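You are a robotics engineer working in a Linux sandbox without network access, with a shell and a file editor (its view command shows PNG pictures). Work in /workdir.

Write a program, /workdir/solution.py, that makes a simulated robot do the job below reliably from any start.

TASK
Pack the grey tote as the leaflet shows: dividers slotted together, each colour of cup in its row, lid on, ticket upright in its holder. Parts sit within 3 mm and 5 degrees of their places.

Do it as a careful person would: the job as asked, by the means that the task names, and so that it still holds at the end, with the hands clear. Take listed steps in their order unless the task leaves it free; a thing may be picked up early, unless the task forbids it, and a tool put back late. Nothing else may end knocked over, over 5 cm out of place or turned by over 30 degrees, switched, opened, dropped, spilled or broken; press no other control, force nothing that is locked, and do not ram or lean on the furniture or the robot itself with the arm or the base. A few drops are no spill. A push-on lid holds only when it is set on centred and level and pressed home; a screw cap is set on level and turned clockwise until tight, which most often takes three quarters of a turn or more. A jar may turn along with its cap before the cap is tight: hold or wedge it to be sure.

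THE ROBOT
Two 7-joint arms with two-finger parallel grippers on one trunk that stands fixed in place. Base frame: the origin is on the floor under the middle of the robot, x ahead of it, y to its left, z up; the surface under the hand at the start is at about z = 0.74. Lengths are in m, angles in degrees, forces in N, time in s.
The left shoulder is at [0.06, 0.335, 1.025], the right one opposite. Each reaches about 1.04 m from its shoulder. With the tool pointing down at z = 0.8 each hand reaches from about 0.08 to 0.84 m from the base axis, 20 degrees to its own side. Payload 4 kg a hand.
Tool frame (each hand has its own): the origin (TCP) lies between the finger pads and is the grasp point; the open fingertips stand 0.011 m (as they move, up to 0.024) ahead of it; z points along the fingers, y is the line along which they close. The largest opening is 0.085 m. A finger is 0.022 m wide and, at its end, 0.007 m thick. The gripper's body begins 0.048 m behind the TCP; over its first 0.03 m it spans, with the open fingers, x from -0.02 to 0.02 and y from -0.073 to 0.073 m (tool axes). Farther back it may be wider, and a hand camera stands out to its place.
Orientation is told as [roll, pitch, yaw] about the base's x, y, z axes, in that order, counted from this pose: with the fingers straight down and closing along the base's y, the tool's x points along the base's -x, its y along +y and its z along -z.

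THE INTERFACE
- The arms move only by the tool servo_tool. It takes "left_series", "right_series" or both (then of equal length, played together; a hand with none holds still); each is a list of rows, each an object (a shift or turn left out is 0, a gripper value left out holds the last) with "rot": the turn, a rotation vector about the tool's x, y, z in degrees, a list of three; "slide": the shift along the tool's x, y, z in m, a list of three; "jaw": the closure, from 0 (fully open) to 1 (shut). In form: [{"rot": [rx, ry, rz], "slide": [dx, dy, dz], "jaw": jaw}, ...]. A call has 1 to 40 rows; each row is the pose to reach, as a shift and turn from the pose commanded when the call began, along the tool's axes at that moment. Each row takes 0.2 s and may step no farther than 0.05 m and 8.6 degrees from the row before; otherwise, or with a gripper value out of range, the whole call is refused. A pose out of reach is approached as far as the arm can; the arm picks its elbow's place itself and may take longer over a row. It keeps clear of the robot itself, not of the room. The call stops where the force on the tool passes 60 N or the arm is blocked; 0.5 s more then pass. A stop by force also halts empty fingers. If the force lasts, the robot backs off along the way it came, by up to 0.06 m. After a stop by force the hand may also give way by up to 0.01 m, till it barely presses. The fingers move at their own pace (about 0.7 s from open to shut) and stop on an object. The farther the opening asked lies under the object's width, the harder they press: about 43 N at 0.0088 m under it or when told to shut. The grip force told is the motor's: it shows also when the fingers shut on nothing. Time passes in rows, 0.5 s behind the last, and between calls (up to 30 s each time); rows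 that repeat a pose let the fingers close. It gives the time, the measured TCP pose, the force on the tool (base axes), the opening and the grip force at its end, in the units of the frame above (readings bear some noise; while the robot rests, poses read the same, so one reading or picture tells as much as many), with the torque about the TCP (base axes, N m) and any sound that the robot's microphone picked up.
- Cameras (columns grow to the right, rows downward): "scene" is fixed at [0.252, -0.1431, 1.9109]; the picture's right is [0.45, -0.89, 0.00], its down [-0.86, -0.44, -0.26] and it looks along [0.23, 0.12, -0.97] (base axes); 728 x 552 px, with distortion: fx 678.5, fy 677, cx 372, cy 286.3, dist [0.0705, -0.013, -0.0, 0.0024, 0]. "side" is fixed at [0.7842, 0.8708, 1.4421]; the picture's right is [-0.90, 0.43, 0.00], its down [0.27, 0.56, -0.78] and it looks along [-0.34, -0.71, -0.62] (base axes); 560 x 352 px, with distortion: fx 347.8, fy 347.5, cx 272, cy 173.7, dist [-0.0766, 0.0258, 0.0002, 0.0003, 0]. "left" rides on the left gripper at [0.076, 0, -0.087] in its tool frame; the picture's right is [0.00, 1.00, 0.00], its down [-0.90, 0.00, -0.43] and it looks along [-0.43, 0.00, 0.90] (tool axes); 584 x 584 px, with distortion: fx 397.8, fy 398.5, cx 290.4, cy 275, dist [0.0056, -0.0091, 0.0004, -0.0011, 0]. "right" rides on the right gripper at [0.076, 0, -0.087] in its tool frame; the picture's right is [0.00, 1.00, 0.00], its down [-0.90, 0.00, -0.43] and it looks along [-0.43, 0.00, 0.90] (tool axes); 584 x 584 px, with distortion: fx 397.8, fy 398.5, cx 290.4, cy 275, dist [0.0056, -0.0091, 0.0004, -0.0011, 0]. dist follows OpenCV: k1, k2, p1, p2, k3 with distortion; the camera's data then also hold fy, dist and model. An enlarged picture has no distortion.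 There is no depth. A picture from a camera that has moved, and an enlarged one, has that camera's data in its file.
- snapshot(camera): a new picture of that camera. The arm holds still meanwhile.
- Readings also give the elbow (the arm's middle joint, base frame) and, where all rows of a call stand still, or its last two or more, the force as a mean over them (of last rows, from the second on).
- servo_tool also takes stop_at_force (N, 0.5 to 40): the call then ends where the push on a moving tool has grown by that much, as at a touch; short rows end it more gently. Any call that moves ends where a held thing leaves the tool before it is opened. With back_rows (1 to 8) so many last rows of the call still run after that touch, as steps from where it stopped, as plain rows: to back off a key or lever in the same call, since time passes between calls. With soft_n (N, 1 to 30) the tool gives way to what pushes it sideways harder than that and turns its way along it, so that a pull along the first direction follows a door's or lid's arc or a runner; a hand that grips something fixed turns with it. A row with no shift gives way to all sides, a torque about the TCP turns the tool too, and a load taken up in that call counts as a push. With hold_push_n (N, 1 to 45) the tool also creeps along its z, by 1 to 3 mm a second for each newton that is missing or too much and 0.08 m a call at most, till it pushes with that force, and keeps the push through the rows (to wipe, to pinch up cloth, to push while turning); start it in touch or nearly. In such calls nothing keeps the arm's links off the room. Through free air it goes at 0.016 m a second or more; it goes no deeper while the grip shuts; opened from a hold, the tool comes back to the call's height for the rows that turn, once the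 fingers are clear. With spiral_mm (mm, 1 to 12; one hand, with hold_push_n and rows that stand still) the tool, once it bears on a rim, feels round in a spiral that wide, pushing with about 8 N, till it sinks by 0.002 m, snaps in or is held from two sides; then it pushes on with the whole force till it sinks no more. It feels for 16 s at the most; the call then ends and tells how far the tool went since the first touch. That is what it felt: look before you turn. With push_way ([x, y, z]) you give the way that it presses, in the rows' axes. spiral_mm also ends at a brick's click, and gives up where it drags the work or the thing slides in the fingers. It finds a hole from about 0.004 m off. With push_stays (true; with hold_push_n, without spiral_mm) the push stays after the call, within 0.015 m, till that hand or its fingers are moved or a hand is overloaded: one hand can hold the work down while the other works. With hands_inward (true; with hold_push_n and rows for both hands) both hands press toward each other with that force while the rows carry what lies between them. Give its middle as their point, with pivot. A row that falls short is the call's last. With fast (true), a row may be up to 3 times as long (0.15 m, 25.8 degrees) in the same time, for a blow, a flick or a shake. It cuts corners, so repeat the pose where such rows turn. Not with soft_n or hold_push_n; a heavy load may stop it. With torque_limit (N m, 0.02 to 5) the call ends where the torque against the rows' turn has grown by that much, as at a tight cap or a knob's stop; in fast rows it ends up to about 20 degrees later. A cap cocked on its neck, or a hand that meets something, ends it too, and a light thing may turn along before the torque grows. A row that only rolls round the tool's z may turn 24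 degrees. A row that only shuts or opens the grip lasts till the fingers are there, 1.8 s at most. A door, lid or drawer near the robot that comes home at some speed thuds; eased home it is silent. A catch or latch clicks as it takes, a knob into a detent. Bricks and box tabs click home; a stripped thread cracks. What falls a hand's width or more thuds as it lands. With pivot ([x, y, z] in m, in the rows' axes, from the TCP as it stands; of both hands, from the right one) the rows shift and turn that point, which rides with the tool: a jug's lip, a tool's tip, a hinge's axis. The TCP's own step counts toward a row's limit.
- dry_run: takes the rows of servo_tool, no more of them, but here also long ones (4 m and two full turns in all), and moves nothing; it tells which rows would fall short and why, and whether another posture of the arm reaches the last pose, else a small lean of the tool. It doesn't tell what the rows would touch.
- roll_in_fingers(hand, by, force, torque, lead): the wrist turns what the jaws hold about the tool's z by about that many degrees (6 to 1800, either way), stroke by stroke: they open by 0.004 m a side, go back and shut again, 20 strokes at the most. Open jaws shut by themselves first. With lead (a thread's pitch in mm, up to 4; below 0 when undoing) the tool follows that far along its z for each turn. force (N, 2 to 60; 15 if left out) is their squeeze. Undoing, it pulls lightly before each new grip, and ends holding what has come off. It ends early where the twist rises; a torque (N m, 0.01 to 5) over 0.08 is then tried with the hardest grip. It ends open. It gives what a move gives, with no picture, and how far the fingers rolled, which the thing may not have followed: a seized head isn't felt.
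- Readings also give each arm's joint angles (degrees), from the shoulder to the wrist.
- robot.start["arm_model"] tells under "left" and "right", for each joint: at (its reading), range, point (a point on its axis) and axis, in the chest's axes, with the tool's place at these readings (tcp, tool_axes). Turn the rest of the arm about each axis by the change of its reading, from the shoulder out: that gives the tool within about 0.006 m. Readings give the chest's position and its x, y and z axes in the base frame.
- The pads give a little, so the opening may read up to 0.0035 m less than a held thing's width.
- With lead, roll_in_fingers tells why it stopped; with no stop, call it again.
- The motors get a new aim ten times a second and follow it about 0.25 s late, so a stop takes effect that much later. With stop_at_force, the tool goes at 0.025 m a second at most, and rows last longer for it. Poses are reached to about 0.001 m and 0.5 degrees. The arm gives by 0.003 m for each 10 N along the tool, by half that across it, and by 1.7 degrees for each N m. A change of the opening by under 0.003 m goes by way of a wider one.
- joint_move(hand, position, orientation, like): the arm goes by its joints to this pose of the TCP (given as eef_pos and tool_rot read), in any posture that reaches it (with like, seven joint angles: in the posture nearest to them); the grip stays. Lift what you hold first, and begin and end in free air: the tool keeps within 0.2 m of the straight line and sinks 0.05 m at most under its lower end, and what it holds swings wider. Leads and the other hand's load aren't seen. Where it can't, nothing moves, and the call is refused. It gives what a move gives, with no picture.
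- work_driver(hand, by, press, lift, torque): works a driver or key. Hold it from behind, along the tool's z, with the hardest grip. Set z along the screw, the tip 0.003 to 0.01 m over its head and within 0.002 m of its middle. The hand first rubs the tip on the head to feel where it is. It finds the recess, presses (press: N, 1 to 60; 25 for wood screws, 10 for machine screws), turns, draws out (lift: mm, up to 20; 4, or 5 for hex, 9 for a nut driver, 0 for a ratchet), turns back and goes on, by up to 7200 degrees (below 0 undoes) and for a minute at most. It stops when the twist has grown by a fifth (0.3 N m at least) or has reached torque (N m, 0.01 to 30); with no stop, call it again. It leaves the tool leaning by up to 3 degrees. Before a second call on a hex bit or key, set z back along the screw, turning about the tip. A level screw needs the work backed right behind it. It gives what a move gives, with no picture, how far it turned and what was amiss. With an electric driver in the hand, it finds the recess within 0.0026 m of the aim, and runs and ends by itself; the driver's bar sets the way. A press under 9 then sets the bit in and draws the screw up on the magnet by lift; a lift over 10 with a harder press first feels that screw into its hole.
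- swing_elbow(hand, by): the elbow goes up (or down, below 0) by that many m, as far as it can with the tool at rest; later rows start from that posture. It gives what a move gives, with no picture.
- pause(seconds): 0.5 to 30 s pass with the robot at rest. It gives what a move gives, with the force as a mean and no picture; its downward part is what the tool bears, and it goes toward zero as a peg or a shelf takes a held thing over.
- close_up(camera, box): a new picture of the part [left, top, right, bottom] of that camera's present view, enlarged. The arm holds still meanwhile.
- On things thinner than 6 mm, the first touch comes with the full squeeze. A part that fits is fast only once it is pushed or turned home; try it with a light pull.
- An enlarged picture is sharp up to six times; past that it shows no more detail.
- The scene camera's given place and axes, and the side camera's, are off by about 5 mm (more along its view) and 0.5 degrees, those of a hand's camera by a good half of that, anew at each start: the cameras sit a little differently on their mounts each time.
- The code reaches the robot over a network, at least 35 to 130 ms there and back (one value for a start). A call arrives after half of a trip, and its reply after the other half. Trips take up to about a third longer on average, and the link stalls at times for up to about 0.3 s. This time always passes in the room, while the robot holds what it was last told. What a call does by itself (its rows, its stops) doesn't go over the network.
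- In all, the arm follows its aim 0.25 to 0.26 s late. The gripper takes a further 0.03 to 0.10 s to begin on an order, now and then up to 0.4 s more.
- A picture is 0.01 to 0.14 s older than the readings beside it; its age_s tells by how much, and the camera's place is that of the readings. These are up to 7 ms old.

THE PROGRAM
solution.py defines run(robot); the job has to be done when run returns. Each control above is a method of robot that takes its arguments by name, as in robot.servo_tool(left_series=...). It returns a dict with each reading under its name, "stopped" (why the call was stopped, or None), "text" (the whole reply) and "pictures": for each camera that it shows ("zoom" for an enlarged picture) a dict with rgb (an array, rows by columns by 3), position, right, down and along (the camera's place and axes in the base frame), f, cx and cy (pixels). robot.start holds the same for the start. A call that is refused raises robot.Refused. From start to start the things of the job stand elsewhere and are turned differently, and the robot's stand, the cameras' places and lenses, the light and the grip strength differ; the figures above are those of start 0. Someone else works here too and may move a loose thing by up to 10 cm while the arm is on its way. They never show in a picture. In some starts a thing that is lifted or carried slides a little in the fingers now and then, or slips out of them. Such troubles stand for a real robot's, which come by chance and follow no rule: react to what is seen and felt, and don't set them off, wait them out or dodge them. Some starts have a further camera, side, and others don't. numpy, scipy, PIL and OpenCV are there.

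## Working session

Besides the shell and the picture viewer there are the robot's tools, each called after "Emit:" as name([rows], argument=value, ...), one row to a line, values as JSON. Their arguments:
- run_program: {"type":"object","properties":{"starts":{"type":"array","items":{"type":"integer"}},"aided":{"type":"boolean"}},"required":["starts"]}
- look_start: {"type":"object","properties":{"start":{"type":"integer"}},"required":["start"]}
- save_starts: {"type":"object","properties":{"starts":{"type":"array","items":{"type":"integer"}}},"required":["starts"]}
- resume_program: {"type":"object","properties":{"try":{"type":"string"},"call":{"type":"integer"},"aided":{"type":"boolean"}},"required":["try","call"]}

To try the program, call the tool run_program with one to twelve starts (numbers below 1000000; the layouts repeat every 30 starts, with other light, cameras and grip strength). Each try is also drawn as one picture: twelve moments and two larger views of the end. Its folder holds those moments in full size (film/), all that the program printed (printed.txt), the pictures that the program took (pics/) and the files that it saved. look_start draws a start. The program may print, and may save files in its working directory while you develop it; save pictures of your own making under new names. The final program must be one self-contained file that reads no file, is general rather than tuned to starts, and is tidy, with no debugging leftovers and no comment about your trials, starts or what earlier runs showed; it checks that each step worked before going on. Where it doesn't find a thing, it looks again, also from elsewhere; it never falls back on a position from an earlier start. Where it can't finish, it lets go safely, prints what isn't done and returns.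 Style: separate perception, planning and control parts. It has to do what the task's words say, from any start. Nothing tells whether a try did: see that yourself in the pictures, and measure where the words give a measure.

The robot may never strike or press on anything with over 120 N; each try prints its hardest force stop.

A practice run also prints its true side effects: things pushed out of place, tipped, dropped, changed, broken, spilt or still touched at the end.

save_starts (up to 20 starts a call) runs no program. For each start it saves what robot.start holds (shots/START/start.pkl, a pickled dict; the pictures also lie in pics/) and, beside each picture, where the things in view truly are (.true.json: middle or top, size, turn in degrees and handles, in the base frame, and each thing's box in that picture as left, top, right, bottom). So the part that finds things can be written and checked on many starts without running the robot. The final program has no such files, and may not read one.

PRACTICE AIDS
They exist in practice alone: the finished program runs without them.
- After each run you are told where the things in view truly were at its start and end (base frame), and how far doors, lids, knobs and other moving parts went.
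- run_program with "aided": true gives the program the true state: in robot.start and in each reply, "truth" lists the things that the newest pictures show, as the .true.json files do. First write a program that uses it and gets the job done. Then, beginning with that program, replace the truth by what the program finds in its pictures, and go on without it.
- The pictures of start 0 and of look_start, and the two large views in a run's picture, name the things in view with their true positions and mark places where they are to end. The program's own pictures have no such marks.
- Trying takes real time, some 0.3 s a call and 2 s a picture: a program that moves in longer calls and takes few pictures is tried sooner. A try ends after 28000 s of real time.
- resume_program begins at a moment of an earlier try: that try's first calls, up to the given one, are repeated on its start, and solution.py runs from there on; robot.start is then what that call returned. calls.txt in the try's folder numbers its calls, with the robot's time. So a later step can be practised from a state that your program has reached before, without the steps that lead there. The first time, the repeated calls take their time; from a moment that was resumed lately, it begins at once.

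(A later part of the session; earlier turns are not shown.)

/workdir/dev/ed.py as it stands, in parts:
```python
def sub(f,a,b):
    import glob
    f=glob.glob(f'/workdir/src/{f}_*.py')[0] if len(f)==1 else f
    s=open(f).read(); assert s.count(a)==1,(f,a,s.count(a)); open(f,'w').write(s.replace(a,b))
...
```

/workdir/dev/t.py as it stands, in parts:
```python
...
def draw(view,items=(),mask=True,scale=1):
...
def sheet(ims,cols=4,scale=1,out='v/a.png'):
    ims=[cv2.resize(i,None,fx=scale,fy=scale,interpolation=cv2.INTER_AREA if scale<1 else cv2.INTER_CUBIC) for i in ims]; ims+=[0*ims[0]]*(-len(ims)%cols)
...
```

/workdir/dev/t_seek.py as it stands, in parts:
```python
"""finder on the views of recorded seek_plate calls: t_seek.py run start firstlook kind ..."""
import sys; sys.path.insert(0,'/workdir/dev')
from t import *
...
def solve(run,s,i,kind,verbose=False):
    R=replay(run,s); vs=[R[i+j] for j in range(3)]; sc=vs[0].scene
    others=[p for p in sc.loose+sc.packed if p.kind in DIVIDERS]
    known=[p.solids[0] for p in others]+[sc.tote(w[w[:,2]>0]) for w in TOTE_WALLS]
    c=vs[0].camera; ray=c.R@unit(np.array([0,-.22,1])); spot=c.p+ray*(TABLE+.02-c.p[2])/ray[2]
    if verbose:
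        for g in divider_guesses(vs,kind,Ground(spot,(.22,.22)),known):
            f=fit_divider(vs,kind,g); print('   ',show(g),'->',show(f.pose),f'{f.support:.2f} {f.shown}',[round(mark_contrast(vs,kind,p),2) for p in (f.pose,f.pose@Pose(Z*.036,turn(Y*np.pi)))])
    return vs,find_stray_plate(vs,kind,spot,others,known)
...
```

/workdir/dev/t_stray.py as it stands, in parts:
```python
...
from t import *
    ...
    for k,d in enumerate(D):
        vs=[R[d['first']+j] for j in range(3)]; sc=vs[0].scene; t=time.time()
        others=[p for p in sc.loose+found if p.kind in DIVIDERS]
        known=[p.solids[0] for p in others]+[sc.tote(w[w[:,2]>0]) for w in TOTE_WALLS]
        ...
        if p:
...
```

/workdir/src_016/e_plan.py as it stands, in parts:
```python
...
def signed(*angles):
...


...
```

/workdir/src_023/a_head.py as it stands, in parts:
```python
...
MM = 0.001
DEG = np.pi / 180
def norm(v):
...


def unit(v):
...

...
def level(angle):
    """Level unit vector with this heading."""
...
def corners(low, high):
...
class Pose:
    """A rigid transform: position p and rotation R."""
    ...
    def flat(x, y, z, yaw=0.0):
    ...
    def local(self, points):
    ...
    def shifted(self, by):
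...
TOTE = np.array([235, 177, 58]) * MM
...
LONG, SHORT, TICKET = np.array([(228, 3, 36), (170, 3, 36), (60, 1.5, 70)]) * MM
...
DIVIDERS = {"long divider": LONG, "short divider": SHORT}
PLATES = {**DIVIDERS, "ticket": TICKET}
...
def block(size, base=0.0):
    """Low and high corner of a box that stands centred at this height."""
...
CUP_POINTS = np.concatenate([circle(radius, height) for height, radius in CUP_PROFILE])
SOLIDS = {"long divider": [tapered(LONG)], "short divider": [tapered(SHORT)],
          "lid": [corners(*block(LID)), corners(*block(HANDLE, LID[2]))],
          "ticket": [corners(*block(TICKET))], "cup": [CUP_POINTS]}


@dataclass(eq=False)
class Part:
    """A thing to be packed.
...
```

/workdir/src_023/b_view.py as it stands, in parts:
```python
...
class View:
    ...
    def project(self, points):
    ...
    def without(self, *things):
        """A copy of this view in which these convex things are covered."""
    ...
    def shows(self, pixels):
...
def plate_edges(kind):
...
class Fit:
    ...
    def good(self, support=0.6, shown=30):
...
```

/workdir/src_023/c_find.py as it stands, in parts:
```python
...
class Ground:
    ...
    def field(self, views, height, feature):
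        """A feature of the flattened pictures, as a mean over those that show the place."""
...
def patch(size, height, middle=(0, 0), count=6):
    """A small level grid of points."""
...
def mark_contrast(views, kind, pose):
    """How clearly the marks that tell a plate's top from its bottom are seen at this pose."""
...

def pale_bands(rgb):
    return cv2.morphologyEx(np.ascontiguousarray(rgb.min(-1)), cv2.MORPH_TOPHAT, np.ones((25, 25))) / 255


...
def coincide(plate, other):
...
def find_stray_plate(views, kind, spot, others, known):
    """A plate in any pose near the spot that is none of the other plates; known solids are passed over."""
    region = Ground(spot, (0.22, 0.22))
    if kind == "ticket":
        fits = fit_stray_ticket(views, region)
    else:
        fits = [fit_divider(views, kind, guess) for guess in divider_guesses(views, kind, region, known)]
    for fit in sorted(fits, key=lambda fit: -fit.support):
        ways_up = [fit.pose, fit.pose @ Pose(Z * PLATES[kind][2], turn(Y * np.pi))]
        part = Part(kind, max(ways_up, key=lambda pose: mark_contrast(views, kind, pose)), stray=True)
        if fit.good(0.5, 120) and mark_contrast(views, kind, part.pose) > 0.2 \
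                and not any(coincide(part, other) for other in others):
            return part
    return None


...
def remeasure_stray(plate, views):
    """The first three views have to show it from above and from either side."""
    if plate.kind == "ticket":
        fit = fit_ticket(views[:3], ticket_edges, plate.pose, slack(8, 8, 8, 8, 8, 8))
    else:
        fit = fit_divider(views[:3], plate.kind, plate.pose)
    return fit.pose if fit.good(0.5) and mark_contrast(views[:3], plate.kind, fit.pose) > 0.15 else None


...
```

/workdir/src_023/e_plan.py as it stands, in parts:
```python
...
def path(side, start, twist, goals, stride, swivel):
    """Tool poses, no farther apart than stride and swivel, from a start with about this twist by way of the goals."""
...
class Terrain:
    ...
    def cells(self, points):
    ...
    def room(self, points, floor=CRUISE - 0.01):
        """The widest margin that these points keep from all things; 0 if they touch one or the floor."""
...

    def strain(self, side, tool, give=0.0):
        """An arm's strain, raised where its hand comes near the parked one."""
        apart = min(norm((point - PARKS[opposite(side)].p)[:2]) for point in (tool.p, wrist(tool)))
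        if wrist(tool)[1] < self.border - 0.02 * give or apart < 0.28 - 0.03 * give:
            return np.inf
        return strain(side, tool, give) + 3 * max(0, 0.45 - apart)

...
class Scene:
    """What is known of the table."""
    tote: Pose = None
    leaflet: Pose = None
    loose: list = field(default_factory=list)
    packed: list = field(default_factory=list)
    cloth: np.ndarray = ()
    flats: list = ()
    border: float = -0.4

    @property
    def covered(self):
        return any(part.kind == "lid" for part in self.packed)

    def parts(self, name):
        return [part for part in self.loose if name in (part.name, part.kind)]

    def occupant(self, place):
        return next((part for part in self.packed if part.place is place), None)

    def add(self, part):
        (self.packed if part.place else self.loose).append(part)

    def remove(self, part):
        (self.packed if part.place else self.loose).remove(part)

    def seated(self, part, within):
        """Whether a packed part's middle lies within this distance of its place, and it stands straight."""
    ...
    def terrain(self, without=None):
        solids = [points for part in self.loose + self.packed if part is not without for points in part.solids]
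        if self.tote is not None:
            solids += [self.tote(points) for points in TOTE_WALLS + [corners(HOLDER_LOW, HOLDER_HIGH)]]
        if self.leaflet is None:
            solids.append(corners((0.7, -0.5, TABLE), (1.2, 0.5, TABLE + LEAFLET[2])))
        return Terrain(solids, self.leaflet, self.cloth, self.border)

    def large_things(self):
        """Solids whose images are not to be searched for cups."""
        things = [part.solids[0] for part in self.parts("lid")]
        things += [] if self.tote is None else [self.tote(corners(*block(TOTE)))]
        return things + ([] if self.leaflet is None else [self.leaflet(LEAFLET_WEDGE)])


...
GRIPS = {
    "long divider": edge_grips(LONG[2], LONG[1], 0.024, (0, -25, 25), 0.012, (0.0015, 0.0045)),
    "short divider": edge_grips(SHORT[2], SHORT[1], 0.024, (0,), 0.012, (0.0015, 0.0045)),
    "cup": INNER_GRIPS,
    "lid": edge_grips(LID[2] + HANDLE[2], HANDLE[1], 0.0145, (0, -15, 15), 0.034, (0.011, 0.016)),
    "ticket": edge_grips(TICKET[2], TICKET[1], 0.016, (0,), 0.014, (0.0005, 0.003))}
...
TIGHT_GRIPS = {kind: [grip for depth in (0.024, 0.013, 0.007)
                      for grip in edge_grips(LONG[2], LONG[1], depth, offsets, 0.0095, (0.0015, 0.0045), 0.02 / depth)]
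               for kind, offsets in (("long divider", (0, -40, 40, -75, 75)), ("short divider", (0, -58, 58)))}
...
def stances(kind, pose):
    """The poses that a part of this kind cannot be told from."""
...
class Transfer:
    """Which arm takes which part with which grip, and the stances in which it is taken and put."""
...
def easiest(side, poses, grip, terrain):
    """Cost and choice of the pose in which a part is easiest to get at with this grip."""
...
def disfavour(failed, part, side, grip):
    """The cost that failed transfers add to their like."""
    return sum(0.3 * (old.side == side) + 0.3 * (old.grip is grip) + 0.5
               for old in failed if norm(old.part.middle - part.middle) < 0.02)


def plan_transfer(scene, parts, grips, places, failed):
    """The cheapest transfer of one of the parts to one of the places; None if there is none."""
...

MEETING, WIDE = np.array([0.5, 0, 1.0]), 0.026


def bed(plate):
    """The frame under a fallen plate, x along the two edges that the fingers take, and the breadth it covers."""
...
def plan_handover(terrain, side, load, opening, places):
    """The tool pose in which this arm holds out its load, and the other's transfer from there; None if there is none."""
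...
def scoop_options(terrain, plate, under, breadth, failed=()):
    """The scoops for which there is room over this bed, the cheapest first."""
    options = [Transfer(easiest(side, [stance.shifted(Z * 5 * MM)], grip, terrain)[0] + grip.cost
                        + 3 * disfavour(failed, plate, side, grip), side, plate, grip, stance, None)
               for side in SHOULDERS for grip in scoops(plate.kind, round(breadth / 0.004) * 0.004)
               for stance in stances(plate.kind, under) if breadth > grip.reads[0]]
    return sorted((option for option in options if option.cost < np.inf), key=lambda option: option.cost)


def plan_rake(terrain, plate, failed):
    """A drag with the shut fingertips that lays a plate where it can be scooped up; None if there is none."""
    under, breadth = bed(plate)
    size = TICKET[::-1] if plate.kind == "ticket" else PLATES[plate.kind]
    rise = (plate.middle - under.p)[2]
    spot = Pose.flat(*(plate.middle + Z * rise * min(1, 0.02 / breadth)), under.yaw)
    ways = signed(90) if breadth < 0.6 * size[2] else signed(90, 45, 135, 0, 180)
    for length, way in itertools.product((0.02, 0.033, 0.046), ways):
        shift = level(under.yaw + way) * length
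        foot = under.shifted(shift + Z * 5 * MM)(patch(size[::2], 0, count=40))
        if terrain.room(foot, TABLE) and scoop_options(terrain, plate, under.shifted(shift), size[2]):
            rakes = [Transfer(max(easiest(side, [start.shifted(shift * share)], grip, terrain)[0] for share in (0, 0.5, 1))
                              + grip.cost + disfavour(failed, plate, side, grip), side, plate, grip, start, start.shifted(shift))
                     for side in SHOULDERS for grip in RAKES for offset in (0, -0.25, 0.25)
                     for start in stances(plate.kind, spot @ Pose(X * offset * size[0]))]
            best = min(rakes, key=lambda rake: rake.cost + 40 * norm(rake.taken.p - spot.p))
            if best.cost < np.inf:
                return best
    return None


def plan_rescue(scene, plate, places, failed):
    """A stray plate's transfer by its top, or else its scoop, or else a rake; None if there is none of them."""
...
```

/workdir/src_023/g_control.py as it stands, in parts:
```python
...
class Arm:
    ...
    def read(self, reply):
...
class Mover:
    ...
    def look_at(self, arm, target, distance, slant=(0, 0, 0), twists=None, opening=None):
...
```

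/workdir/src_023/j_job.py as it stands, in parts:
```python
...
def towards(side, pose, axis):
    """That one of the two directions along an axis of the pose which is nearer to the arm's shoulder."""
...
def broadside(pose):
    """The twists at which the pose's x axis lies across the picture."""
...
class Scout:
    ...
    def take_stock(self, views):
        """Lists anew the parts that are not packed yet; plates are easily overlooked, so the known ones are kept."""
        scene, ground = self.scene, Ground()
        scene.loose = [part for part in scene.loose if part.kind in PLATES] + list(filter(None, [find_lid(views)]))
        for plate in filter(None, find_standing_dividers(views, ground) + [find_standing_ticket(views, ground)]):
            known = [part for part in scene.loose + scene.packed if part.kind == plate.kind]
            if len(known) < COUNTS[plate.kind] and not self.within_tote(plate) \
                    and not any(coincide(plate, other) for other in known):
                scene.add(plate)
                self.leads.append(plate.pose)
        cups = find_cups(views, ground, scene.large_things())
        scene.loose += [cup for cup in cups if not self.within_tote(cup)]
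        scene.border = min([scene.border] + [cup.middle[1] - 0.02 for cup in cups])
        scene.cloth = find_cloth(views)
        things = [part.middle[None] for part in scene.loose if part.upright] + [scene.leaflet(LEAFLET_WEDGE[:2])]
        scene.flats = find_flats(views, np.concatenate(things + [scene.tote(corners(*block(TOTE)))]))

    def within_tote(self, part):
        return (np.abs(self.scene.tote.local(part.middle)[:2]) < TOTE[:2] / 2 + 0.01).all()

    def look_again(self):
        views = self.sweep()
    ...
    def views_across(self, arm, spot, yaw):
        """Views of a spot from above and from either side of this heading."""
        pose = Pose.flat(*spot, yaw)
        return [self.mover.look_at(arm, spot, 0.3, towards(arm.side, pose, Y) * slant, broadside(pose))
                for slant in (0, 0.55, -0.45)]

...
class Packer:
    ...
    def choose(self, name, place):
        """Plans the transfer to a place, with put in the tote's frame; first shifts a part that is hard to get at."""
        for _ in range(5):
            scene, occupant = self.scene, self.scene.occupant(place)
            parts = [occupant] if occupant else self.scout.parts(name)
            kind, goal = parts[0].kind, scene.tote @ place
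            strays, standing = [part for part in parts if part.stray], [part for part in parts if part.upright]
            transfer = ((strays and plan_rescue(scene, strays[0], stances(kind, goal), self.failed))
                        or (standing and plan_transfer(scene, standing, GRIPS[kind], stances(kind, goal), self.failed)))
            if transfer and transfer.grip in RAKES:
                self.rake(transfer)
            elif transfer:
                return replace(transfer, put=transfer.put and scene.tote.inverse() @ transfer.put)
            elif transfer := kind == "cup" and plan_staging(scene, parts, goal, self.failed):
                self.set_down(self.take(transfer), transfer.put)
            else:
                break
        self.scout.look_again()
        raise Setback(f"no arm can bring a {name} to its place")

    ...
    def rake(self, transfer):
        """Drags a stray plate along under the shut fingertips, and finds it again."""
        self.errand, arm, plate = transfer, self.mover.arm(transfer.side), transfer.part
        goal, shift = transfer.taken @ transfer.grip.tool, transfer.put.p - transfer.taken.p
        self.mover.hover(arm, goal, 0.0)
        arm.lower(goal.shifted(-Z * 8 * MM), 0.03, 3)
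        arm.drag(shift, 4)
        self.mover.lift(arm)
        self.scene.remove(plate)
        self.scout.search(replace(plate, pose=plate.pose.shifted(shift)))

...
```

```bash
cd /workdir; cat dev/ed.py; cat > /tmp/e.py <<'E'
import sys; sys.path.insert(0,'/workdir/dev')
from ed import *
sub('a','''          "ticket": [corners(*block(TICKET))], "cup": [CUP_POINTS]}
''','''          "ticket": [corners(*block(TICKET))], "cup": [CUP_POINTS]}
# The pegs between which the plates stand on their board.
PEGS = {kind: [corners((side * near, -8, 0), (side * far, 8, 16)) * MM for side in (-1, 1)]
        for kind, near, far in (("long divider", 57, 68), ("short divider", 42, 68), ("ticket", 12, 22))}
''')
sub('a','''    @property
    def middle(self):''','''    @property
    def relief(self):
        """Solids for a height map; a stray plate is cut up so that its slope shows."""
        if not self.stray:
            return self.solids
        low, piece = block(PLATES[self.kind])[0], PLATES[self.kind] / (4, 1, 6)
        return [self.pose(corners(low, low + piece) + piece * cell) for cell in np.ndindex(4, 1, 6)]

    @property
    def middle(self):''')
sub('c','''def pale_bands(rgb):''','''def plate_evidence(views, kind, fit):
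    """How sure a plate is at the fitted pose: a clear outline or clear marks make up for the other."""
    return fit.good(0.5, 120) * (fit.support + min(0.3, mark_contrast(views, kind, fit.pose)))


def pale_bands(rgb):''')
sub('c','''        part = Part(kind, max(ways_up, key=lambda pose: mark_contrast(views, kind, pose)), stray=True)
        if fit.good(0.5, 120) and mark_contrast(views, kind, part.pose) > 0.2 \\
                and not any(coincide(part, other) for other in others):
            return part''','''        fit.pose = max(ways_up, key=lambda pose: mark_contrast(views, kind, pose))
        part = Part(kind, fit.pose, stray=True)
        if plate_evidence(views, kind, fit) > 0.85 and not any(coincide(part, other) for other in others):
            return part''')
sub('c','''    return fit.pose if fit.good(0.5) and mark_contrast(views[:3], plate.kind, fit.pose) > 0.15 else None''',
'''    return fit.pose if plate_evidence(views[:3], plate.kind, fit) > 0.75 else None''')
sub('e','''    def strain(self, side, tool, give=0.0):
        """An arm's strain, raised''','''    def overlap(self, points):
        """How deep these points lie within things, as a mean."""
        return np.maximum(self.widened[0][tuple(self.cells(points).T)] - points[:, 2], 0).mean()

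    def strain(self, side, tool, give=0.0):
        """An arm's strain, raised''')
sub('e','''    packed: list = field(default_factory=list)
''','''    packed: list = field(default_factory=list)
    pegs: list = field(default_factory=list)
''')
sub('e','''    def add(self, part):''','''    def within_tote(self, part):
        return (np.abs(self.tote.local(part.middle)[:2]) < TOTE[:2] / 2 + 0.01).all()

    def add(self, part):''')
sub('e','''        solids = [points for part in self.loose + self.packed if part is not without for points in part.solids]
''','''        solids = self.pegs + [points for part in self.loose + self.packed if part is not without for points in part.relief]
''')
sub('e','''    return sum(0.3 * (old.side == side) + 0.3 * (old.grip is grip) + 0.5
               for old in failed if norm(old.part.middle - part.middle) < 0.02)''','''    return (3 if part.stray else 1) * sum(0.3 * (old.side == side) + 0.3 * (old.grip is grip) + 0.5 for old in failed
                                          if old.grip not in RAKES and norm(old.part.middle - part.middle) < 0.02)''')
sub('e','+ 3 * disfavour(failed, plate, side, grip), side, plate, grip, stance, None)','+ disfavour(failed, plate, side, grip), side, plate, grip, stance, None)')
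s=open('/workdir/src/e_plan.py').read(); i=s.index('def plan_rake(')
s=s[:i]+'''def plan_scoop(scene, plate, places, failed):
    """The cheapest scoop after which the plate can be handed over; None if there is none."""
    terrain, (under, breadth) = scene.terrain(without=plate), bed(plate)
    return next((scoop for scoop in scoop_options(terrain, plate, under, breadth, failed)
                 if plan_handover(terrain, scoop.side, scoop.load, breadth, places)), None)


def plan_rake(scene, plate, failed):
    """A drag with the shut fingertips, best one that is new, meets nothing and ends where a scoop has room."""
    terrain, (under, breadth) = scene.terrain(without=plate), bed(plate)
    size = TICKET[::-1] if plate.kind == "ticket" else PLATES[plate.kind]
    spot = Pose.flat(*(plate.middle + Z * (plate.middle - under.p)[2] * min(1, 0.02 / breadth)), under.yaw)
    foot = under(patch((size[0], breadth), 4 * MM, count=40))
    tried = [unit(old.put.p - old.taken.p) for old in failed if old.grip in RAKES]

    def drawback(shift):
        met = sum(terrain.overlap(foot + shift * share) for share in (0.25, 0.5, 0.75, 1))
        return (10 * norm(shift) + 2 * sum(way @ unit(shift) > 0.8 for way in tried) + met / MM
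                + (not scoop_options(terrain, plate, under.shifted(shift), size[2])))

    ways = signed(90) if breadth < 0.6 * size[2] else np.arange(8) * 45 * DEG
    starts = [spot @ Pose.flat(offset * size[0], 0, 0, quarter * np.pi / 2)
              for offset in (0, -0.15, 0.15, -0.4, 0.4) for quarter in range(4)]
    for shift in sorted((level(under.yaw + way) * length for length in (0.015, 0.03, 0.045) for way in ways), key=drawback):
        rakes = [Transfer(max(easiest(side, [start.shifted(shift * share)], grip, terrain)[0] for share in (0, 0.5, 1))
                          + grip.cost + 40 * norm(start.p - spot.p), side, plate, grip, start, start.shifted(shift))
                 for side in SHOULDERS for grip in RAKES for start in starts]
        best = min(rakes, key=lambda rake: rake.cost)
        if best.cost < np.inf:
            return best
    return None


def plan_fetch(scene, parts, places, failed):
    """The next move that brings one of the parts towards one of the places; None if there is none.

    Parts that stand go first, as that makes room round a fallen one; but the tote has to be clear.
    """
    parts = [part for part in parts if part.stray and scene.within_tote(part)] or parts
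    standing, kind, best = [part for part in parts if part.upright], parts[0].kind, None
    for grips in (GRIPS[kind], TIGHT_GRIPS.get(kind, ())):
        best = best or plan_transfer(scene, standing, grips, places, failed)
    for plate in (part for part in parts if part.stray):
        if best is None or best.cost > HOPELESS:
            best = plan_scoop(scene, plate, places, failed) or best
        if best is None or best.cost > HOPELESS:
            best = plan_rake(scene, plate, failed) or best
    return best
'''
open('/workdir/src/e_plan.py','w').write(s)
sub('e','MEETING, WIDE = np.array([0.5, 0, 1.0]), 0.026\n','MEETING, WIDE = np.array([0.5, 0, 1.0]), 0.026\n# A cost that a grip only comes to by failing again and again.\nHOPELESS = 8\n')
sub('j','''    def within_tote(self, part):
        return (np.abs(self.scene.tote.local(part.middle)[:2]) < TOTE[:2] / 2 + 0.01).all()

''','')
s=open('/workdir/src/j_job.py').read().replace('self.within_tote','scene.within_tote'); open('/workdir/src/j_job.py','w').write(s)
sub('j','''                scene.add(plate)
                self.leads.append(plate.pose)
''','''                scene.add(plate)
                scene.pegs += map(plate.pose, PEGS[plate.kind])
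                self.leads.append(plate.pose)
''')
sub('j','''            strays, standing = [part for part in parts if part.stray], [part for part in parts if part.upright]
            transfer = ((strays and plan_rescue(scene, strays[0], stances(kind, goal), self.failed))
                        or (standing and plan_transfer(scene, standing, GRIPS[kind], stances(kind, goal), self.failed)))
''','''            transfer = plan_fetch(scene, parts, stances(kind, goal), self.failed)
''')
sub('j','''        self.errand, arm, plate = transfer, self.mover.arm(transfer.side), transfer.part
        goal, shift''','''        self.failed.append(transfer)
        arm, plate = self.mover.arm(transfer.side), transfer.part
        goal, shift''')
E
python3 /tmp/e.py; python3 dev/t_seek.py 023:122 023:123 023:125 023:126 2>&1 | cut -c1-170 > /tmp/o1.txt & python3 dev/t_seek.py 023:140 023:147 022:122 022:140 022:141 022:147  2>&1 | cut -c1-170 > /tmp/o2.txt; wait; cat /tmp/o1.txt /tmp/o2.txt
```

```text
def sub(f,a,b):
    import glob
    f=glob.glob(f'/workdir/src/{f}_*.py')[0] if len(f)==1 else f
    s=open(f).read(); assert s.count(a)==1,(f,a,s.count(a)); open(f,'w').write(s.replace(a,b))
def between(f,a,b,new):
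    """replace from the start of a up to (not including) b"""
    import glob
    f=glob.glob(f'/workdir/src/{f}_*.py')[0] if len(f)==1 else f
    s=open(f).read(); assert s.count(a)==1,(f,a,s.count(a)); i=s.index(a); k=s.index(b,i+1) if b else len(s); open(f,'w').write(s[:i]+new+s[k:])
023 122 22  long divider [534.7 372.3 751.5] yaw 90.1 tilt 65.7 => [532.4 371.1 766.6] yaw -90.36 tilt 106.06 15s
023 123 22  long divider [615.  314.  747.3] yaw 86.3 tilt 0.8 => [615.  314.  747.3] yaw 86.32 tilt 0.79 12s
023 125 22  long divider [637.1 353.3 750.1] yaw -90.3 tilt 92.9 => [635.1 341.6 747.4] yaw 89.68 tilt 0.53 12s
023 125 41  long divider [589.1 349.1 756.4] yaw 92.4 tilt 5.1 => [589.2 349.2 756.5] yaw 92.40 tilt 5.04 14s
023 125 52  short divider [529.3 206.8 773.8] yaw 82.3 tilt 82.6 => [529.3 206.5 773.8] yaw 82.33 tilt 80.86 15s
023 125 64  short divider [654.7 383.  760. ] yaw -112.3 tilt 111.1 => [654.7 383.  760. ] yaw -112.26 tilt 111.15 15s
023 125 76  short divider [515.9 244.4 749.8] yaw -89.3 tilt 96.1 => [515.9 244.4 749.8] yaw -89.29 tilt 96.12 16s
023 125 93  ticket [522.1 183.9 753. ] yaw -117.1 tilt 89.5 => None 4s
023 125 96  ticket [522.1 183.9 753. ] yaw -117.1 tilt 89.5 => [522.  183.7 751.8] yaw -118.12 tilt 87.75 3s
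023 126 24  long divider [595.6 243.8 748.9] yaw 88.8 tilt 0.6 => [595.6 243.9 748.4] yaw 88.73 tilt 0.21 16s
023 126 35  long divider [569.4 263.6 748.3] yaw 88.8 tilt 0.4 => [569.4 263.6 748.3] yaw 88.81 tilt 0.36 16s
023 126 42  long divider [569.2 263.1 757.5] yaw 89.4 tilt 5.8 => [569.2 263.1 757.5] yaw 89.36 tilt 5.84 16s
023 126 53  short divider [545.1 270.8 762. ] yaw 89.0 tilt 57.6 => [545.2 271.3 761.5] yaw 89.11 tilt 51.54 15s
023 126 74  short divider [687.4 216.5 757.4] yaw -80.6 tilt 90.4 => [687.4 216.5 757.4] yaw -80.57 tilt 90.45 15s
023 126 86  short divider [778.1 -33.8 760.4] yaw 79.1 tilt 1.8 => [536.  319.9 748.2] yaw 88.90 tilt 0.15 14s
023 126 89  short divider [778.1 -33.8 760.4] yaw 79.1 tilt 1.8 => None 15s
023 140 22  long divider [482.7 313.2 757.7] yaw 86.6 tilt 87.0 => [482.7 313.1 757.7] yaw 86.59 tilt 87.01 15s
023 140 34  long divider [524.5 277.5 749.3] yaw 74.7 tilt 86.5 => [524.5 277.6 749.4] yaw -105.29 tilt 87.09 15s
023 140 46  short divider [482.  404.8 826.8] yaw -91.7 tilt 174.4 => [485.3 412.2 755.9] yaw 88.34 tilt 7.68 14s
023 147 22  long divider [514.7 348.1 749.6] yaw 88.7 tilt 64.8 => [514.7 348.1 749.6] yaw 88.70 tilt 64.78 13s
022 122 22  long divider [568.4 365.7 764.1] yaw 89.2 tilt 92.5 => [568.4 365.9 764.1] yaw 89.17 tilt 92.55 15s
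022 140 22  long divider [482.  294.1 777.2] yaw -79.3 tilt 119.9 => [482.1 293.7 777.1] yaw -79.26 tilt 119.89 16s
022 140 34  long divider [571.  259.1 749.8] yaw -126.0 tilt 90.2 => [570.9 258.9 749.2] yaw -126.00 tilt 88.79 17s
022 141 22  long divider [457.9 212.4 783.5] yaw -101.3 tilt 167.0 => [457.9 212.4 783.6] yaw -101.33 tilt 167.01 16s
022 147 22  long divider [512.3 348.1 764.6] yaw 88.7 tilt 100.1 => [512.3 348.3 764.8] yaw -91.40 tilt 100.06 16s
```

```bash
cd /workdir; sed -i "s/\[round(mark_contrast(vs,kind,p),2)/[round(float(mark_contrast(vs,kind,p)),2)/; s/f=fit_divider(vs,kind,g); print(/f=fit_divider(vs,kind,g); f.support>.45 and print(/" dev/t_seek.py; python3 dev/t_seek.py 023:122:22 023:125:22 022:147:22 | cut -c1-150
cat > /tmp/a.py <<'E'
import sys; sys.path.insert(0,'/workdir/dev')
from t_seek import *
ims=[]
for run,s in (('023',122),('023',125),('022',147)):
    vs,p=solve(run,s,22,'long divider')
    for v in vs:
        c=v.project(p.middle[None])[0]*1.5; ims.append(cv2.getRectSubPix(draw(v,[(p.pose,plate_edges(p.kind))],False,1.5),(520,260),(float(int(c[0]))+.5,float(int(c[1]))+.5)))
sheet(ims,3)
E
python3 /tmp/a.py
```

```text
    [532.5 365.9 764.6] yaw 90.00 tilt 15.00 -> [531.3 364.7 764.4] yaw 89.50 tilt 13.70 0.47 270 [0.0, 0.02]
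    [532.5 346.7 764.6] yaw 90.00 tilt 15.00 -> [531.3 369.1 764.4] yaw 89.54 tilt 13.92 0.46 270 [0.03, 0.01]
    [533.3 376.8 749.3] yaw 90.00 tilt 75.00 -> [533.8 375.4 750.7] yaw 90.56 tilt 76.90 0.47 270 [0.18, 0.02]
    [498.7 376.6 753.3] yaw 90.00 tilt 75.00 -> [497.5 373.7 756.7] yaw 90.10 tilt 86.40 0.55 270 [0.01, 1.11]
    [498.3 376.4 762. ] yaw 90.00 tilt 90.00 -> [497.5 373.7 756.8] yaw 90.10 tilt 86.43 0.55 270 [0.01, 1.11]
    [532. 356. 757.] yaw 90.00 tilt 60.00 -> [533.2 371.1 757. ] yaw 90.13 tilt 63.90 0.47 270 [1.58, 0.02]
    [532.2 356.7 761. ] yaw 90.00 tilt 60.08 -> [532.5 372.9 759.7] yaw 90.52 tilt 63.23 0.50 270 [1.27, 0.01]
    [533.3 355.7 749.3] yaw 90.00 tilt 75.00 -> [533.8 375.3 750.5] yaw 90.56 tilt 76.34 0.46 270 [0.2, 0.02]
    [532.2 395.4 761. ] yaw 90.00 tilt 60.08 -> [532.2 372.3 760.7] yaw 89.58 tilt 63.15 0.52 270 [0.77, 0.01]
    [500.5 397.4 749. ] yaw 90.00 tilt 60.00 -> [500.6 379.6 747.2] yaw 89.99 tilt 59.58 0.61 270 [0.02, 0.03]
    [532.  396.5 757. ] yaw 90.00 tilt 60.00 -> [533.2 371.1 757. ] yaw 90.13 tilt 63.89 0.47 270 [1.57, 0.02]
    [496.9 376.6 758. ] yaw 90.00 tilt 90.00 -> [497.5 373.7 756.8] yaw 90.10 tilt 86.43 0.55 270 [0.01, 1.11]
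    [532.8 375.9 761.4] yaw 90.00 tilt 75.04 -> [532.5 371.7 761.2] yaw 89.61 tilt 77.08 0.56 270 [1.82, 0.01]
    [496.6 376.8 754. ] yaw 90.00 tilt 90.00 -> [496.9 371.8 758.7] yaw 89.49 tilt 85.17 0.50 270 [0.01, 1.77]
    [496.9 355.8 758. ] yaw 90.00 tilt 90.00 -> [497.5 373.7 756.8] yaw 90.10 tilt 86.42 0.55 270 [0.01, 1.13]
    [498.  356.  761.3] yaw 90.00 tilt 75.00 -> [497.8 371.6 756.6] yaw 89.64 tilt 73.96 0.57 270 [0.01, 1.72]
    [496.6 355.7 754. ] yaw 90.00 tilt 90.00 -> [496.8 373.6 755.5] yaw 89.58 tilt 86.97 0.54 270 [0.01, 1.22]
    [499.5 397.  753. ] yaw 90.00 tilt 60.00 -> [500.6 379.6 747.3] yaw 90.00 tilt 59.61 0.61 270 [0.02, 0.03]
    [498.  396.5 761.3] yaw 90.00 tilt 75.00 -> [497.8 371.4 756.6] yaw 89.64 tilt 73.94 0.57 270 [0.01, 1.72]
    [496.9 397.4 758. ] yaw 90.00 tilt 90.00 -> [497.5 373.8 756.8] yaw 90.10 tilt 86.41 0.56 270 [0.01, 1.09]
023 122 22  long divider [534.7 372.3 751.5] yaw 90.1 tilt 65.7 => [532.4 371.1 766.6] yaw -90.36 tilt 106.06 27s
    [636.2 338.6 748. ] yaw 90.00 tilt 0.00 -> [635.1 341.6 747.4] yaw 89.68 tilt 0.54 0.84 270 [0.16, 0.01]
    [636.2 339.8 744. ] yaw 90.00 tilt 4.00 -> [635.1 341.6 747.4] yaw 89.68 tilt 0.53 0.85 270 [0.16, 0.01]
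    [645.8 338.5 740.6] yaw 90.00 tilt 15.00 -> [646.8 346.1 742.8] yaw 89.93 tilt 16.65 0.48 270 [0.01, 0.05]
    [636.2 358.9 748. ] yaw 90.00 tilt 0.00 -> [635.1 341.6 747.4] yaw 89.68 tilt 0.53 0.84 270 [0.16, 0.01]
    [645.8 359.3 740.6] yaw 90.00 tilt 15.00 -> [647.  344.4 742. ] yaw 90.02 tilt 16.61 0.49 270 [0.02, 0.09]
    [636.1 357.4 752. ] yaw 90.00 tilt 4.00 -> [635.1 341.5 747.4] yaw 89.68 tilt 0.54 0.84 270 [0.16, 0.01]
    [636.2 318.3 748. ] yaw 90.00 tilt 0.00 -> [635.1 341.6 747.4] yaw 89.68 tilt 0.53 0.85 270 [0.16, 0.01]
    [645.8 317.7 740.6] yaw 90.00 tilt 15.00 -> [646.9 343.3 742.1] yaw 90.02 tilt 16.63 0.49 270 [0.05, 0.06]
    [636.1 317.4 752. ] yaw 90.00 tilt 4.00 -> [635.1 341.6 747.4] yaw 89.68 tilt 0.54 0.84 270 [0.16, 0.01]
    [635.1 346.7 748. ] yaw 90.00 tilt 0.00 -> [635.1 341.6 747.4] yaw 89.68 tilt 0.54 0.85 270 [0.16, 0.01]
    [635.1 345.4 752. ] yaw 90.00 tilt 4.00 -> [635.1 341.6 747.4] yaw 89.68 tilt 0.53 0.85 270 [0.16, 0.01]
    [635.1 348.  748. ] yaw 90.00 tilt 4.00 -> [635.1 341.6 747.4] yaw 89.68 tilt 0.53 0.85 270 [0.16, 0.01]
    [635.1 367.  748. ] yaw 90.00 tilt 0.00 -> [635.1 341.6 747.4] yaw 89.68 tilt 0.54 0.84 270 [0.16, 0.01]
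    [635.1 365.7 748. ] yaw 90.00 tilt 4.00 -> [635.1 341.5 747.4] yaw 89.68 tilt 0.53 0.84 270 [0.16, 0.01]
    [635.1 367.9 752. ] yaw 90.00 tilt 4.00 -> [635.1 341.6 747.5] yaw 89.67 tilt 0.53 0.84 270 [0.16, 0.01]
    [635.1 326.4 748. ] yaw 90.00 tilt 0.00 -> [635.1 341.6 747.4] yaw 89.68 tilt 0.54 0.84 270 [0.16, 0.01]
    [635.1 327.7 748. ] yaw 90.00 tilt 4.00 -> [635.1 341.6 747.4] yaw 89.68 tilt 0.53 0.85 270 [0.16, 0.01]
    [635.1 325.2 748. ] yaw 90.00 tilt 4.00 -> [635.1 341.6 747.5] yaw 89.68 tilt 0.54 0.84 270 [0.16, 0.01]
    [601.7 357.7 745.3] yaw 90.00 tilt 75.00 -> [601.2 366.9 748.2] yaw 89.65 tilt 87.04 0.54 270 [0.06, 0.08]
    [601.1 357.7 750. ] yaw 90.00 tilt 90.00 -> [601.2 367.  748.3] yaw 89.66 tilt 87.13 0.54 270 [0.06, 0.08]
    [601.7 336.3 745.3] yaw 90.00 tilt 75.00 -> [600.9 353.5 747.8] yaw 89.45 tilt 87.39 0.54 270 [0.03, 0.39]
    [601.1 336.3 750. ] yaw 90.00 tilt 90.00 -> [601.2 353.5 748.3] yaw 89.68 tilt 87.20 0.53 270 [0.03, 0.36]
    [601.1 379.1 750. ] yaw 90.00 tilt 90.00 -> [601.2 367.  748.4] yaw 89.67 tilt 87.25 0.53 270 [0.06, 0.08]
    [601.7 379.1 745.3] yaw 90.00 tilt 75.00 -> [601.2 367.  748.3] yaw 89.66 tilt 87.08 0.54 270 [0.06, 0.08]
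    [601.7 378.7 745.4] yaw 90.00 tilt 75.04 -> [601.1 368.6 747.8] yaw 89.88 tilt 86.74 0.50 270 [0.07, 0.1]
023 125 22  long divider [637.1 353.3 750.1] yaw -90.3 tilt 92.9 => [635.1 341.6 747.4] yaw 89.68 tilt 0.53 23s
    [545.1 344.2 761.4] yaw 90.00 tilt 75.04 -> [547.8 347.  758.1] yaw 88.72 tilt 79.91 0.81 270 [0.01, 1.95]
    [509.7 343.9 766. ] yaw 90.00 tilt 90.00 -> [512.3 347.8 764.4] yaw 88.72 tilt 100.11 0.81 270 [1.95, 0.01]
    [509.9 343.9 762. ] yaw 90.00 tilt 90.00 -> [512.3 347.9 764.4] yaw 88.71 tilt 100.10 0.80 270 [1.95, 0.01]
    [545.  362.9 761.4] yaw 87.50 tilt 75.04 -> [547.7 347.4 758.5] yaw 88.60 tilt 79.94 0.82 270 [0.01, 1.85]
    [509.7 364.7 766. ] yaw 87.50 tilt 90.00 -> [512.3 347.9 764.4] yaw 88.71 tilt 100.11 0.80 270 [1.95, 0.01]
    [510.1 365.2 758. ] yaw 87.50 tilt 90.00 -> [512.3 347.8 764.4] yaw 88.72 tilt 100.08 0.81 270 [1.95, 0.01]
    [510.6 325.5 774.4] yaw 90.00 tilt 30.00 -> [509.6 346.8 773.3] yaw 88.72 tilt 31.05 0.52 270 [0.01, 0.0]
    [546.4 342.1 757.4] yaw 90.00 tilt 75.04 -> [547.8 347.  758.1] yaw 88.71 tilt 79.89 0.80 270 [0.01, 1.95]
    [546.4 341.8 757.3] yaw 90.00 tilt 75.00 -> [547.8 347.  758.1] yaw 88.71 tilt 79.90 0.80 270 [0.01, 1.95]
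    [511.  341.8 762. ] yaw 90.00 tilt 90.00 -> [512.3 347.8 764.4] yaw 88.71 tilt 100.09 0.80 270 [1.95, 0.01]
    [548.5 362.4 757.3] yaw 90.00 tilt 75.00 -> [547.8 347.  758.1] yaw 88.71 tilt 79.90 0.80 270 [0.01, 1.95]
    [548.5 362.7 757.4] yaw 90.00 tilt 75.04 -> [547.8 347.  758.1] yaw 88.71 tilt 79.90 0.80 270 [0.01, 1.95]
    [512.8 362.2 766. ] yaw 90.00 tilt 90.00 -> [512.3 347.8 764.4] yaw 88.71 tilt 100.09 0.80 270 [1.95, 0.01]
    [548.5 385.  757.3] yaw 90.00 tilt 75.00 -> [548.1 360.6 758. ] yaw 88.71 tilt 79.84 0.67 270 [0.01, 0.26]
    [548.5 385.3 757.4] yaw 90.00 tilt 75.04 -> [548.1 360.7 758. ] yaw 88.71 tilt 79.84 0.67 270 [0.01, 0.26]
    [513.1 385.  762. ] yaw 90.00 tilt 90.00 -> [512.7 361.5 764.4] yaw 88.71 tilt 100.15 0.67 270 [0.26, 0.01]
022 147 22  long divider [512.3 348.1 764.6] yaw 88.7 tilt 100.1 => [512.3 348.3 764.8] yaw -91.40 tilt 100.06 21s
```

View /workdir/v/a.png

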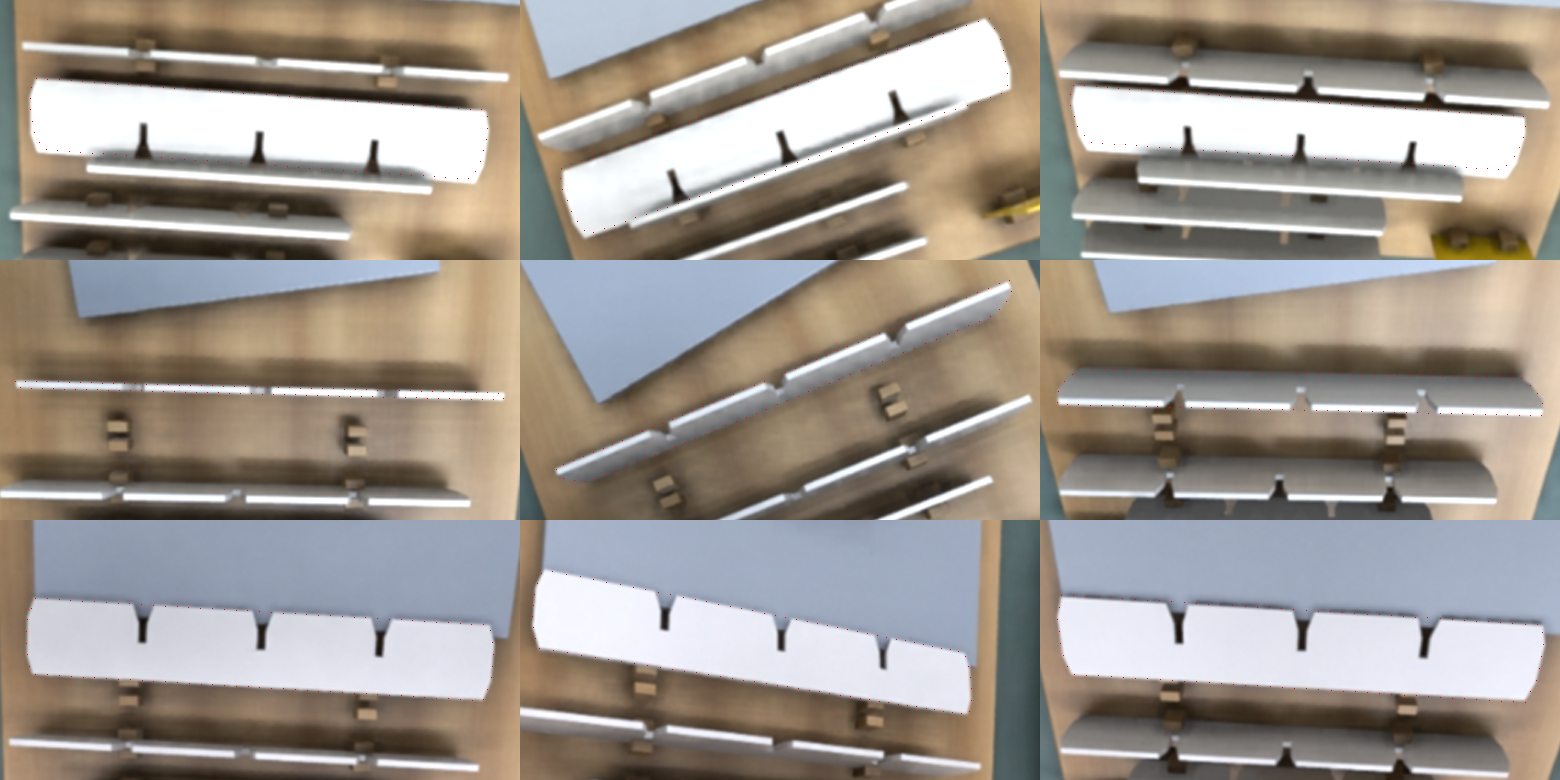

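```bash
cd /workdir; cat > /tmp/e.py <<'E'
import sys; sys.path.insert(0,'/workdir/dev')
from ed import *
sub('e','''    def large_things(self):''','''    def screens(self):
        """The upper halves of the dividers in their stands, which may hide a fallen one."""
        return [part.pose(np.maximum(SOLIDS[part.kind][0], (-1, -1, LONG[2] / 2)))
                for part in self.loose if part.kind in DIVIDERS and not part.stray]

    def large_things(self):''')
sub('j','''        return [self.mover.look_at(arm, spot, 0.3, towards(arm.side, pose, Y) * slant, broadside(pose))
                for slant in (0, 0.55, -0.45)]''','''        views = [self.mover.look_at(arm, spot, 0.3, towards(arm.side, pose, Y) * slant, broadside(pose))
                 for slant in (0, 0.55, -0.45)]
        return [view.without(*self.scene.screens()) for view in views]''')
sub('/workdir/dev/t_seek.py',"sc=vs[0].scene\n","sc=vs[0].scene; vs=[v.without(*sc.screens()) for v in vs]\n")
sub('/workdir/dev/t_stray.py',"sc=vs[0].scene; t=time.time()\n","sc=vs[0].scene; t=time.time(); vs=[v.without(*sc.screens()) for v in vs]\n")
E
python3 /tmp/e.py;  (python3 dev/t_seek.py 023:122:22 023:123 023:125 023:126  023:140 023:147 2>&1 | cut -c1-150 > /tmp/o1.txt) & sleep 3; python3 dev/t_stray.py  2>&1 | cut -c1-170 > /tmp/o2.txt; wait; cat /tmp/o1.txt /tmp/o2.txt
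```

```text
    [532.9 364.6 764. ] yaw 90.00 tilt 4.00 -> [534.2 365.9 763.1] yaw 89.60 tilt 3.75 0.60 190 [0.02, 0.03]
    [533.  346.9 768. ] yaw 90.00 tilt 0.00 -> [532.8 363.6 768.3] yaw 89.88 tilt 5.54 0.45 215 [0.02, 0.02]
    [532.2 375.4 761. ] yaw 90.00 tilt 60.08 -> [532.2 374.7 761.1] yaw 89.62 tilt 63.12 0.62 192 [0.18, 0.01]
    [533.5 376.3 753.4] yaw 90.00 tilt 75.04 -> [532.7 372.6 759.2] yaw 89.59 tilt 85.39 0.57 167 [1.65, 0.01]
    [532.4 356.1 765. ] yaw 90.00 tilt 60.00 -> [531.9 373.5 762.3] yaw 89.84 tilt 62.81 0.65 196 [0.46, 0.01]
    [532.2 356.7 761. ] yaw 90.00 tilt 60.08 -> [532.5 372.7 759.9] yaw 90.53 tilt 63.17 0.52 198 [1.33, 0.01]
    [532.4 395.6 765. ] yaw 90.00 tilt 60.00 -> [531.9 373.6 762.4] yaw 89.86 tilt 62.94 0.64 196 [0.43, 0.01]
    [532.2 395.4 761. ] yaw 90.00 tilt 60.08 -> [532.1 373.2 761.1] yaw 89.62 tilt 62.47 0.59 197 [0.23, 0.01]
    [497.7 376.4 757.3] yaw 90.00 tilt 75.00 -> [497.4 371.6 755.9] yaw 89.98 tilt 74.22 0.65 203 [0.01, 1.64]
    [497.1 376.4 762. ] yaw 90.00 tilt 90.00 -> [496.7 371.9 759.7] yaw 89.55 tilt 86.25 0.70 171 [0.01, 1.79]
    [532.8 375.9 761.4] yaw 90.00 tilt 75.04 -> [532.5 372.8 761.2] yaw 89.59 tilt 77.00 0.71 153 [1.05, 0.01]
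    [497.7 355.9 757.3] yaw 90.00 tilt 75.00 -> [497.4 371.7 755.9] yaw 89.98 tilt 74.21 0.65 202 [0.01, 1.62]
    [531.5 356.1 765. ] yaw 90.00 tilt 60.00 -> [531.9 373.4 762.4] yaw 89.85 tilt 62.73 0.64 196 [0.53, 0.01]
    [531.2 356.7 761. ] yaw 90.00 tilt 60.08 -> [532.5 371.3 759.8] yaw 90.54 tilt 63.08 0.53 199 [1.39, 0.01]
    [497.7 397.  757.3] yaw 90.00 tilt 75.00 -> [497.4 371.7 755.9] yaw 89.98 tilt 74.21 0.66 203 [0.01, 1.62]
    [531.5 395.6 765. ] yaw 90.00 tilt 60.00 -> [531.8 373.2 762.6] yaw 89.87 tilt 62.90 0.64 193 [0.52, 0.01]
    [499.5 397.  753. ] yaw 90.00 tilt 60.00 -> [500.6 376.4 747.3] yaw 89.95 tilt 59.61 0.57 223 [0.01, 0.05]
023 122 22  long divider [534.7 372.3 751.5] yaw 90.1 tilt 65.7 => [532.5 372.8 761.2] yaw 89.59 tilt 77.00 34s
023 123 22  long divider [615.  314.  747.3] yaw 86.3 tilt 0.8 => [615.4 314.3 747.4] yaw 86.30 tilt 0.11 17s
023 125 22  long divider [637.1 353.3 750.1] yaw -90.3 tilt 92.9 => [635.1 341.6 747.4] yaw 89.68 tilt 0.53 17s
023 125 41  long divider [589.1 349.1 756.4] yaw 92.4 tilt 5.1 => [589.2 349.2 756.5] yaw 92.40 tilt 5.04 19s
023 125 52  short divider [529.3 206.8 773.8] yaw 82.3 tilt 82.6 => [529.3 206.5 773.8] yaw 82.33 tilt 80.86 17s
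023 125 64  short divider [654.7 383.  760. ] yaw -112.3 tilt 111.1 => [654.7 383.  760. ] yaw -112.26 tilt 111.15 16s
023 125 76  short divider [515.9 244.4 749.8] yaw -89.3 tilt 96.1 => [515.9 244.4 749.8] yaw -89.29 tilt 96.12 16s
023 125 93  ticket [522.1 183.9 753. ] yaw -117.1 tilt 89.5 => None 4s
023 125 96  ticket [522.1 183.9 753. ] yaw -117.1 tilt 89.5 => [522.  183.7 751.8] yaw -118.12 tilt 87.75 4s
023 126 24  long divider [595.6 243.8 748.9] yaw 88.8 tilt 0.6 => [595.6 243.9 748.4] yaw 88.73 tilt 0.21 17s
023 126 35  long divider [569.4 263.6 748.3] yaw 88.8 tilt 0.4 => [569.4 263.5 748.3] yaw 88.80 tilt 0.38 16s
023 126 42  long divider [569.2 263.1 757.5] yaw 89.4 tilt 5.8 => [569.2 263.1 757.5] yaw 89.36 tilt 5.84 15s
023 126 53  short divider [545.1 270.8 762. ] yaw 89.0 tilt 57.6 => [545.1 271.  761.1] yaw 88.87 tilt 50.29 15s
023 126 74  short divider [687.4 216.5 757.4] yaw -80.6 tilt 90.4 => [687.4 216.5 757.4] yaw -80.57 tilt 90.45 16s
023 126 86  short divider [778.1 -33.8 760.4] yaw 79.1 tilt 1.8 => [536.  319.9 748.2] yaw 88.90 tilt 0.15 15s
023 126 89  short divider [778.1 -33.8 760.4] yaw 79.1 tilt 1.8 => None 15s
023 140 22  long divider [482.7 313.2 757.7] yaw 86.6 tilt 87.0 => [482.7 312.9 758. ] yaw 86.58 tilt 87.58 15s
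023 140 34  long divider [524.5 277.5 749.3] yaw 74.7 tilt 86.5 => [524.5 277.6 749.4] yaw -105.29 tilt 87.09 16s
023 140 46  short divider [482.  404.8 826.8] yaw -91.7 tilt 174.4 => [485.3 412.1 755.9] yaw 88.34 tilt 7.68 13s
023 147 22  long divider [514.7 348.1 749.6] yaw 88.7 tilt 64.8 => [514.7 348.1 749.6] yaw 88.70 tilt 64.78 15s
140 ticket rack [427. 294. 760.] None -> None 4s
140 long divider rack [538. 413. 775.] 5 -> (array([538.7, 411.7, 775.6]), 5) 17s
140 short divider rack [477. 425. 766.] 0 -> (array([477.9, 423.6, 765.9]), 0) 16s
140 long divider tote [526.  56. 816.] 0 -> (array([527.1,  55.2, 815.8]), 0) 16s
141 ticket table [496. 100. 760.] None -> None 4s
141 long divider rack [573. 321. 755.] 71 -> (array([572.2, 319.8, 755.4]), 67) 18s
141 short divider rack [439. 363. 775.] 6 -> (array([438.7, 361.8, 775.4]), 6) 16s
141 long divider tote [541.  -7. 762.] 0 -> (array([540.8,  -7.6, 763.9]), 1) 17s
141 short divider lid [700. 465. 756.] 86 -> (array([699.8, 464.4, 756. ]), 84) 16s
141 short divider rim [581. -61. 768.] 77 -> (array([580.3, -61.3, 768.5]), 76) 17s
147 ticket lid [581. 340. 760.] None -> (array([595.3, 337. , 770. ]), 76) 4s
147 long divider rack [499. 353. 764.] 33 -> (array([499.1, 352.4, 763.2]), 33) 17s
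147 short divider rack [398. 376. 780.] 0 -> (array([397.8, 375.8, 780. ]), 0) 15s
147 long divider lid [547. 344. 761.] 90 -> (array([546.3, 343. , 761.1]), 92) 15s
147 short divider tote [544.  38. 762.] 0 -> (array([543.8,  37.1, 761.5]), 1) 15s
147 short divider rim [615.  19. 762.] 0 -> (array([614.4,  18. , 762.1]), 0) 16s
```

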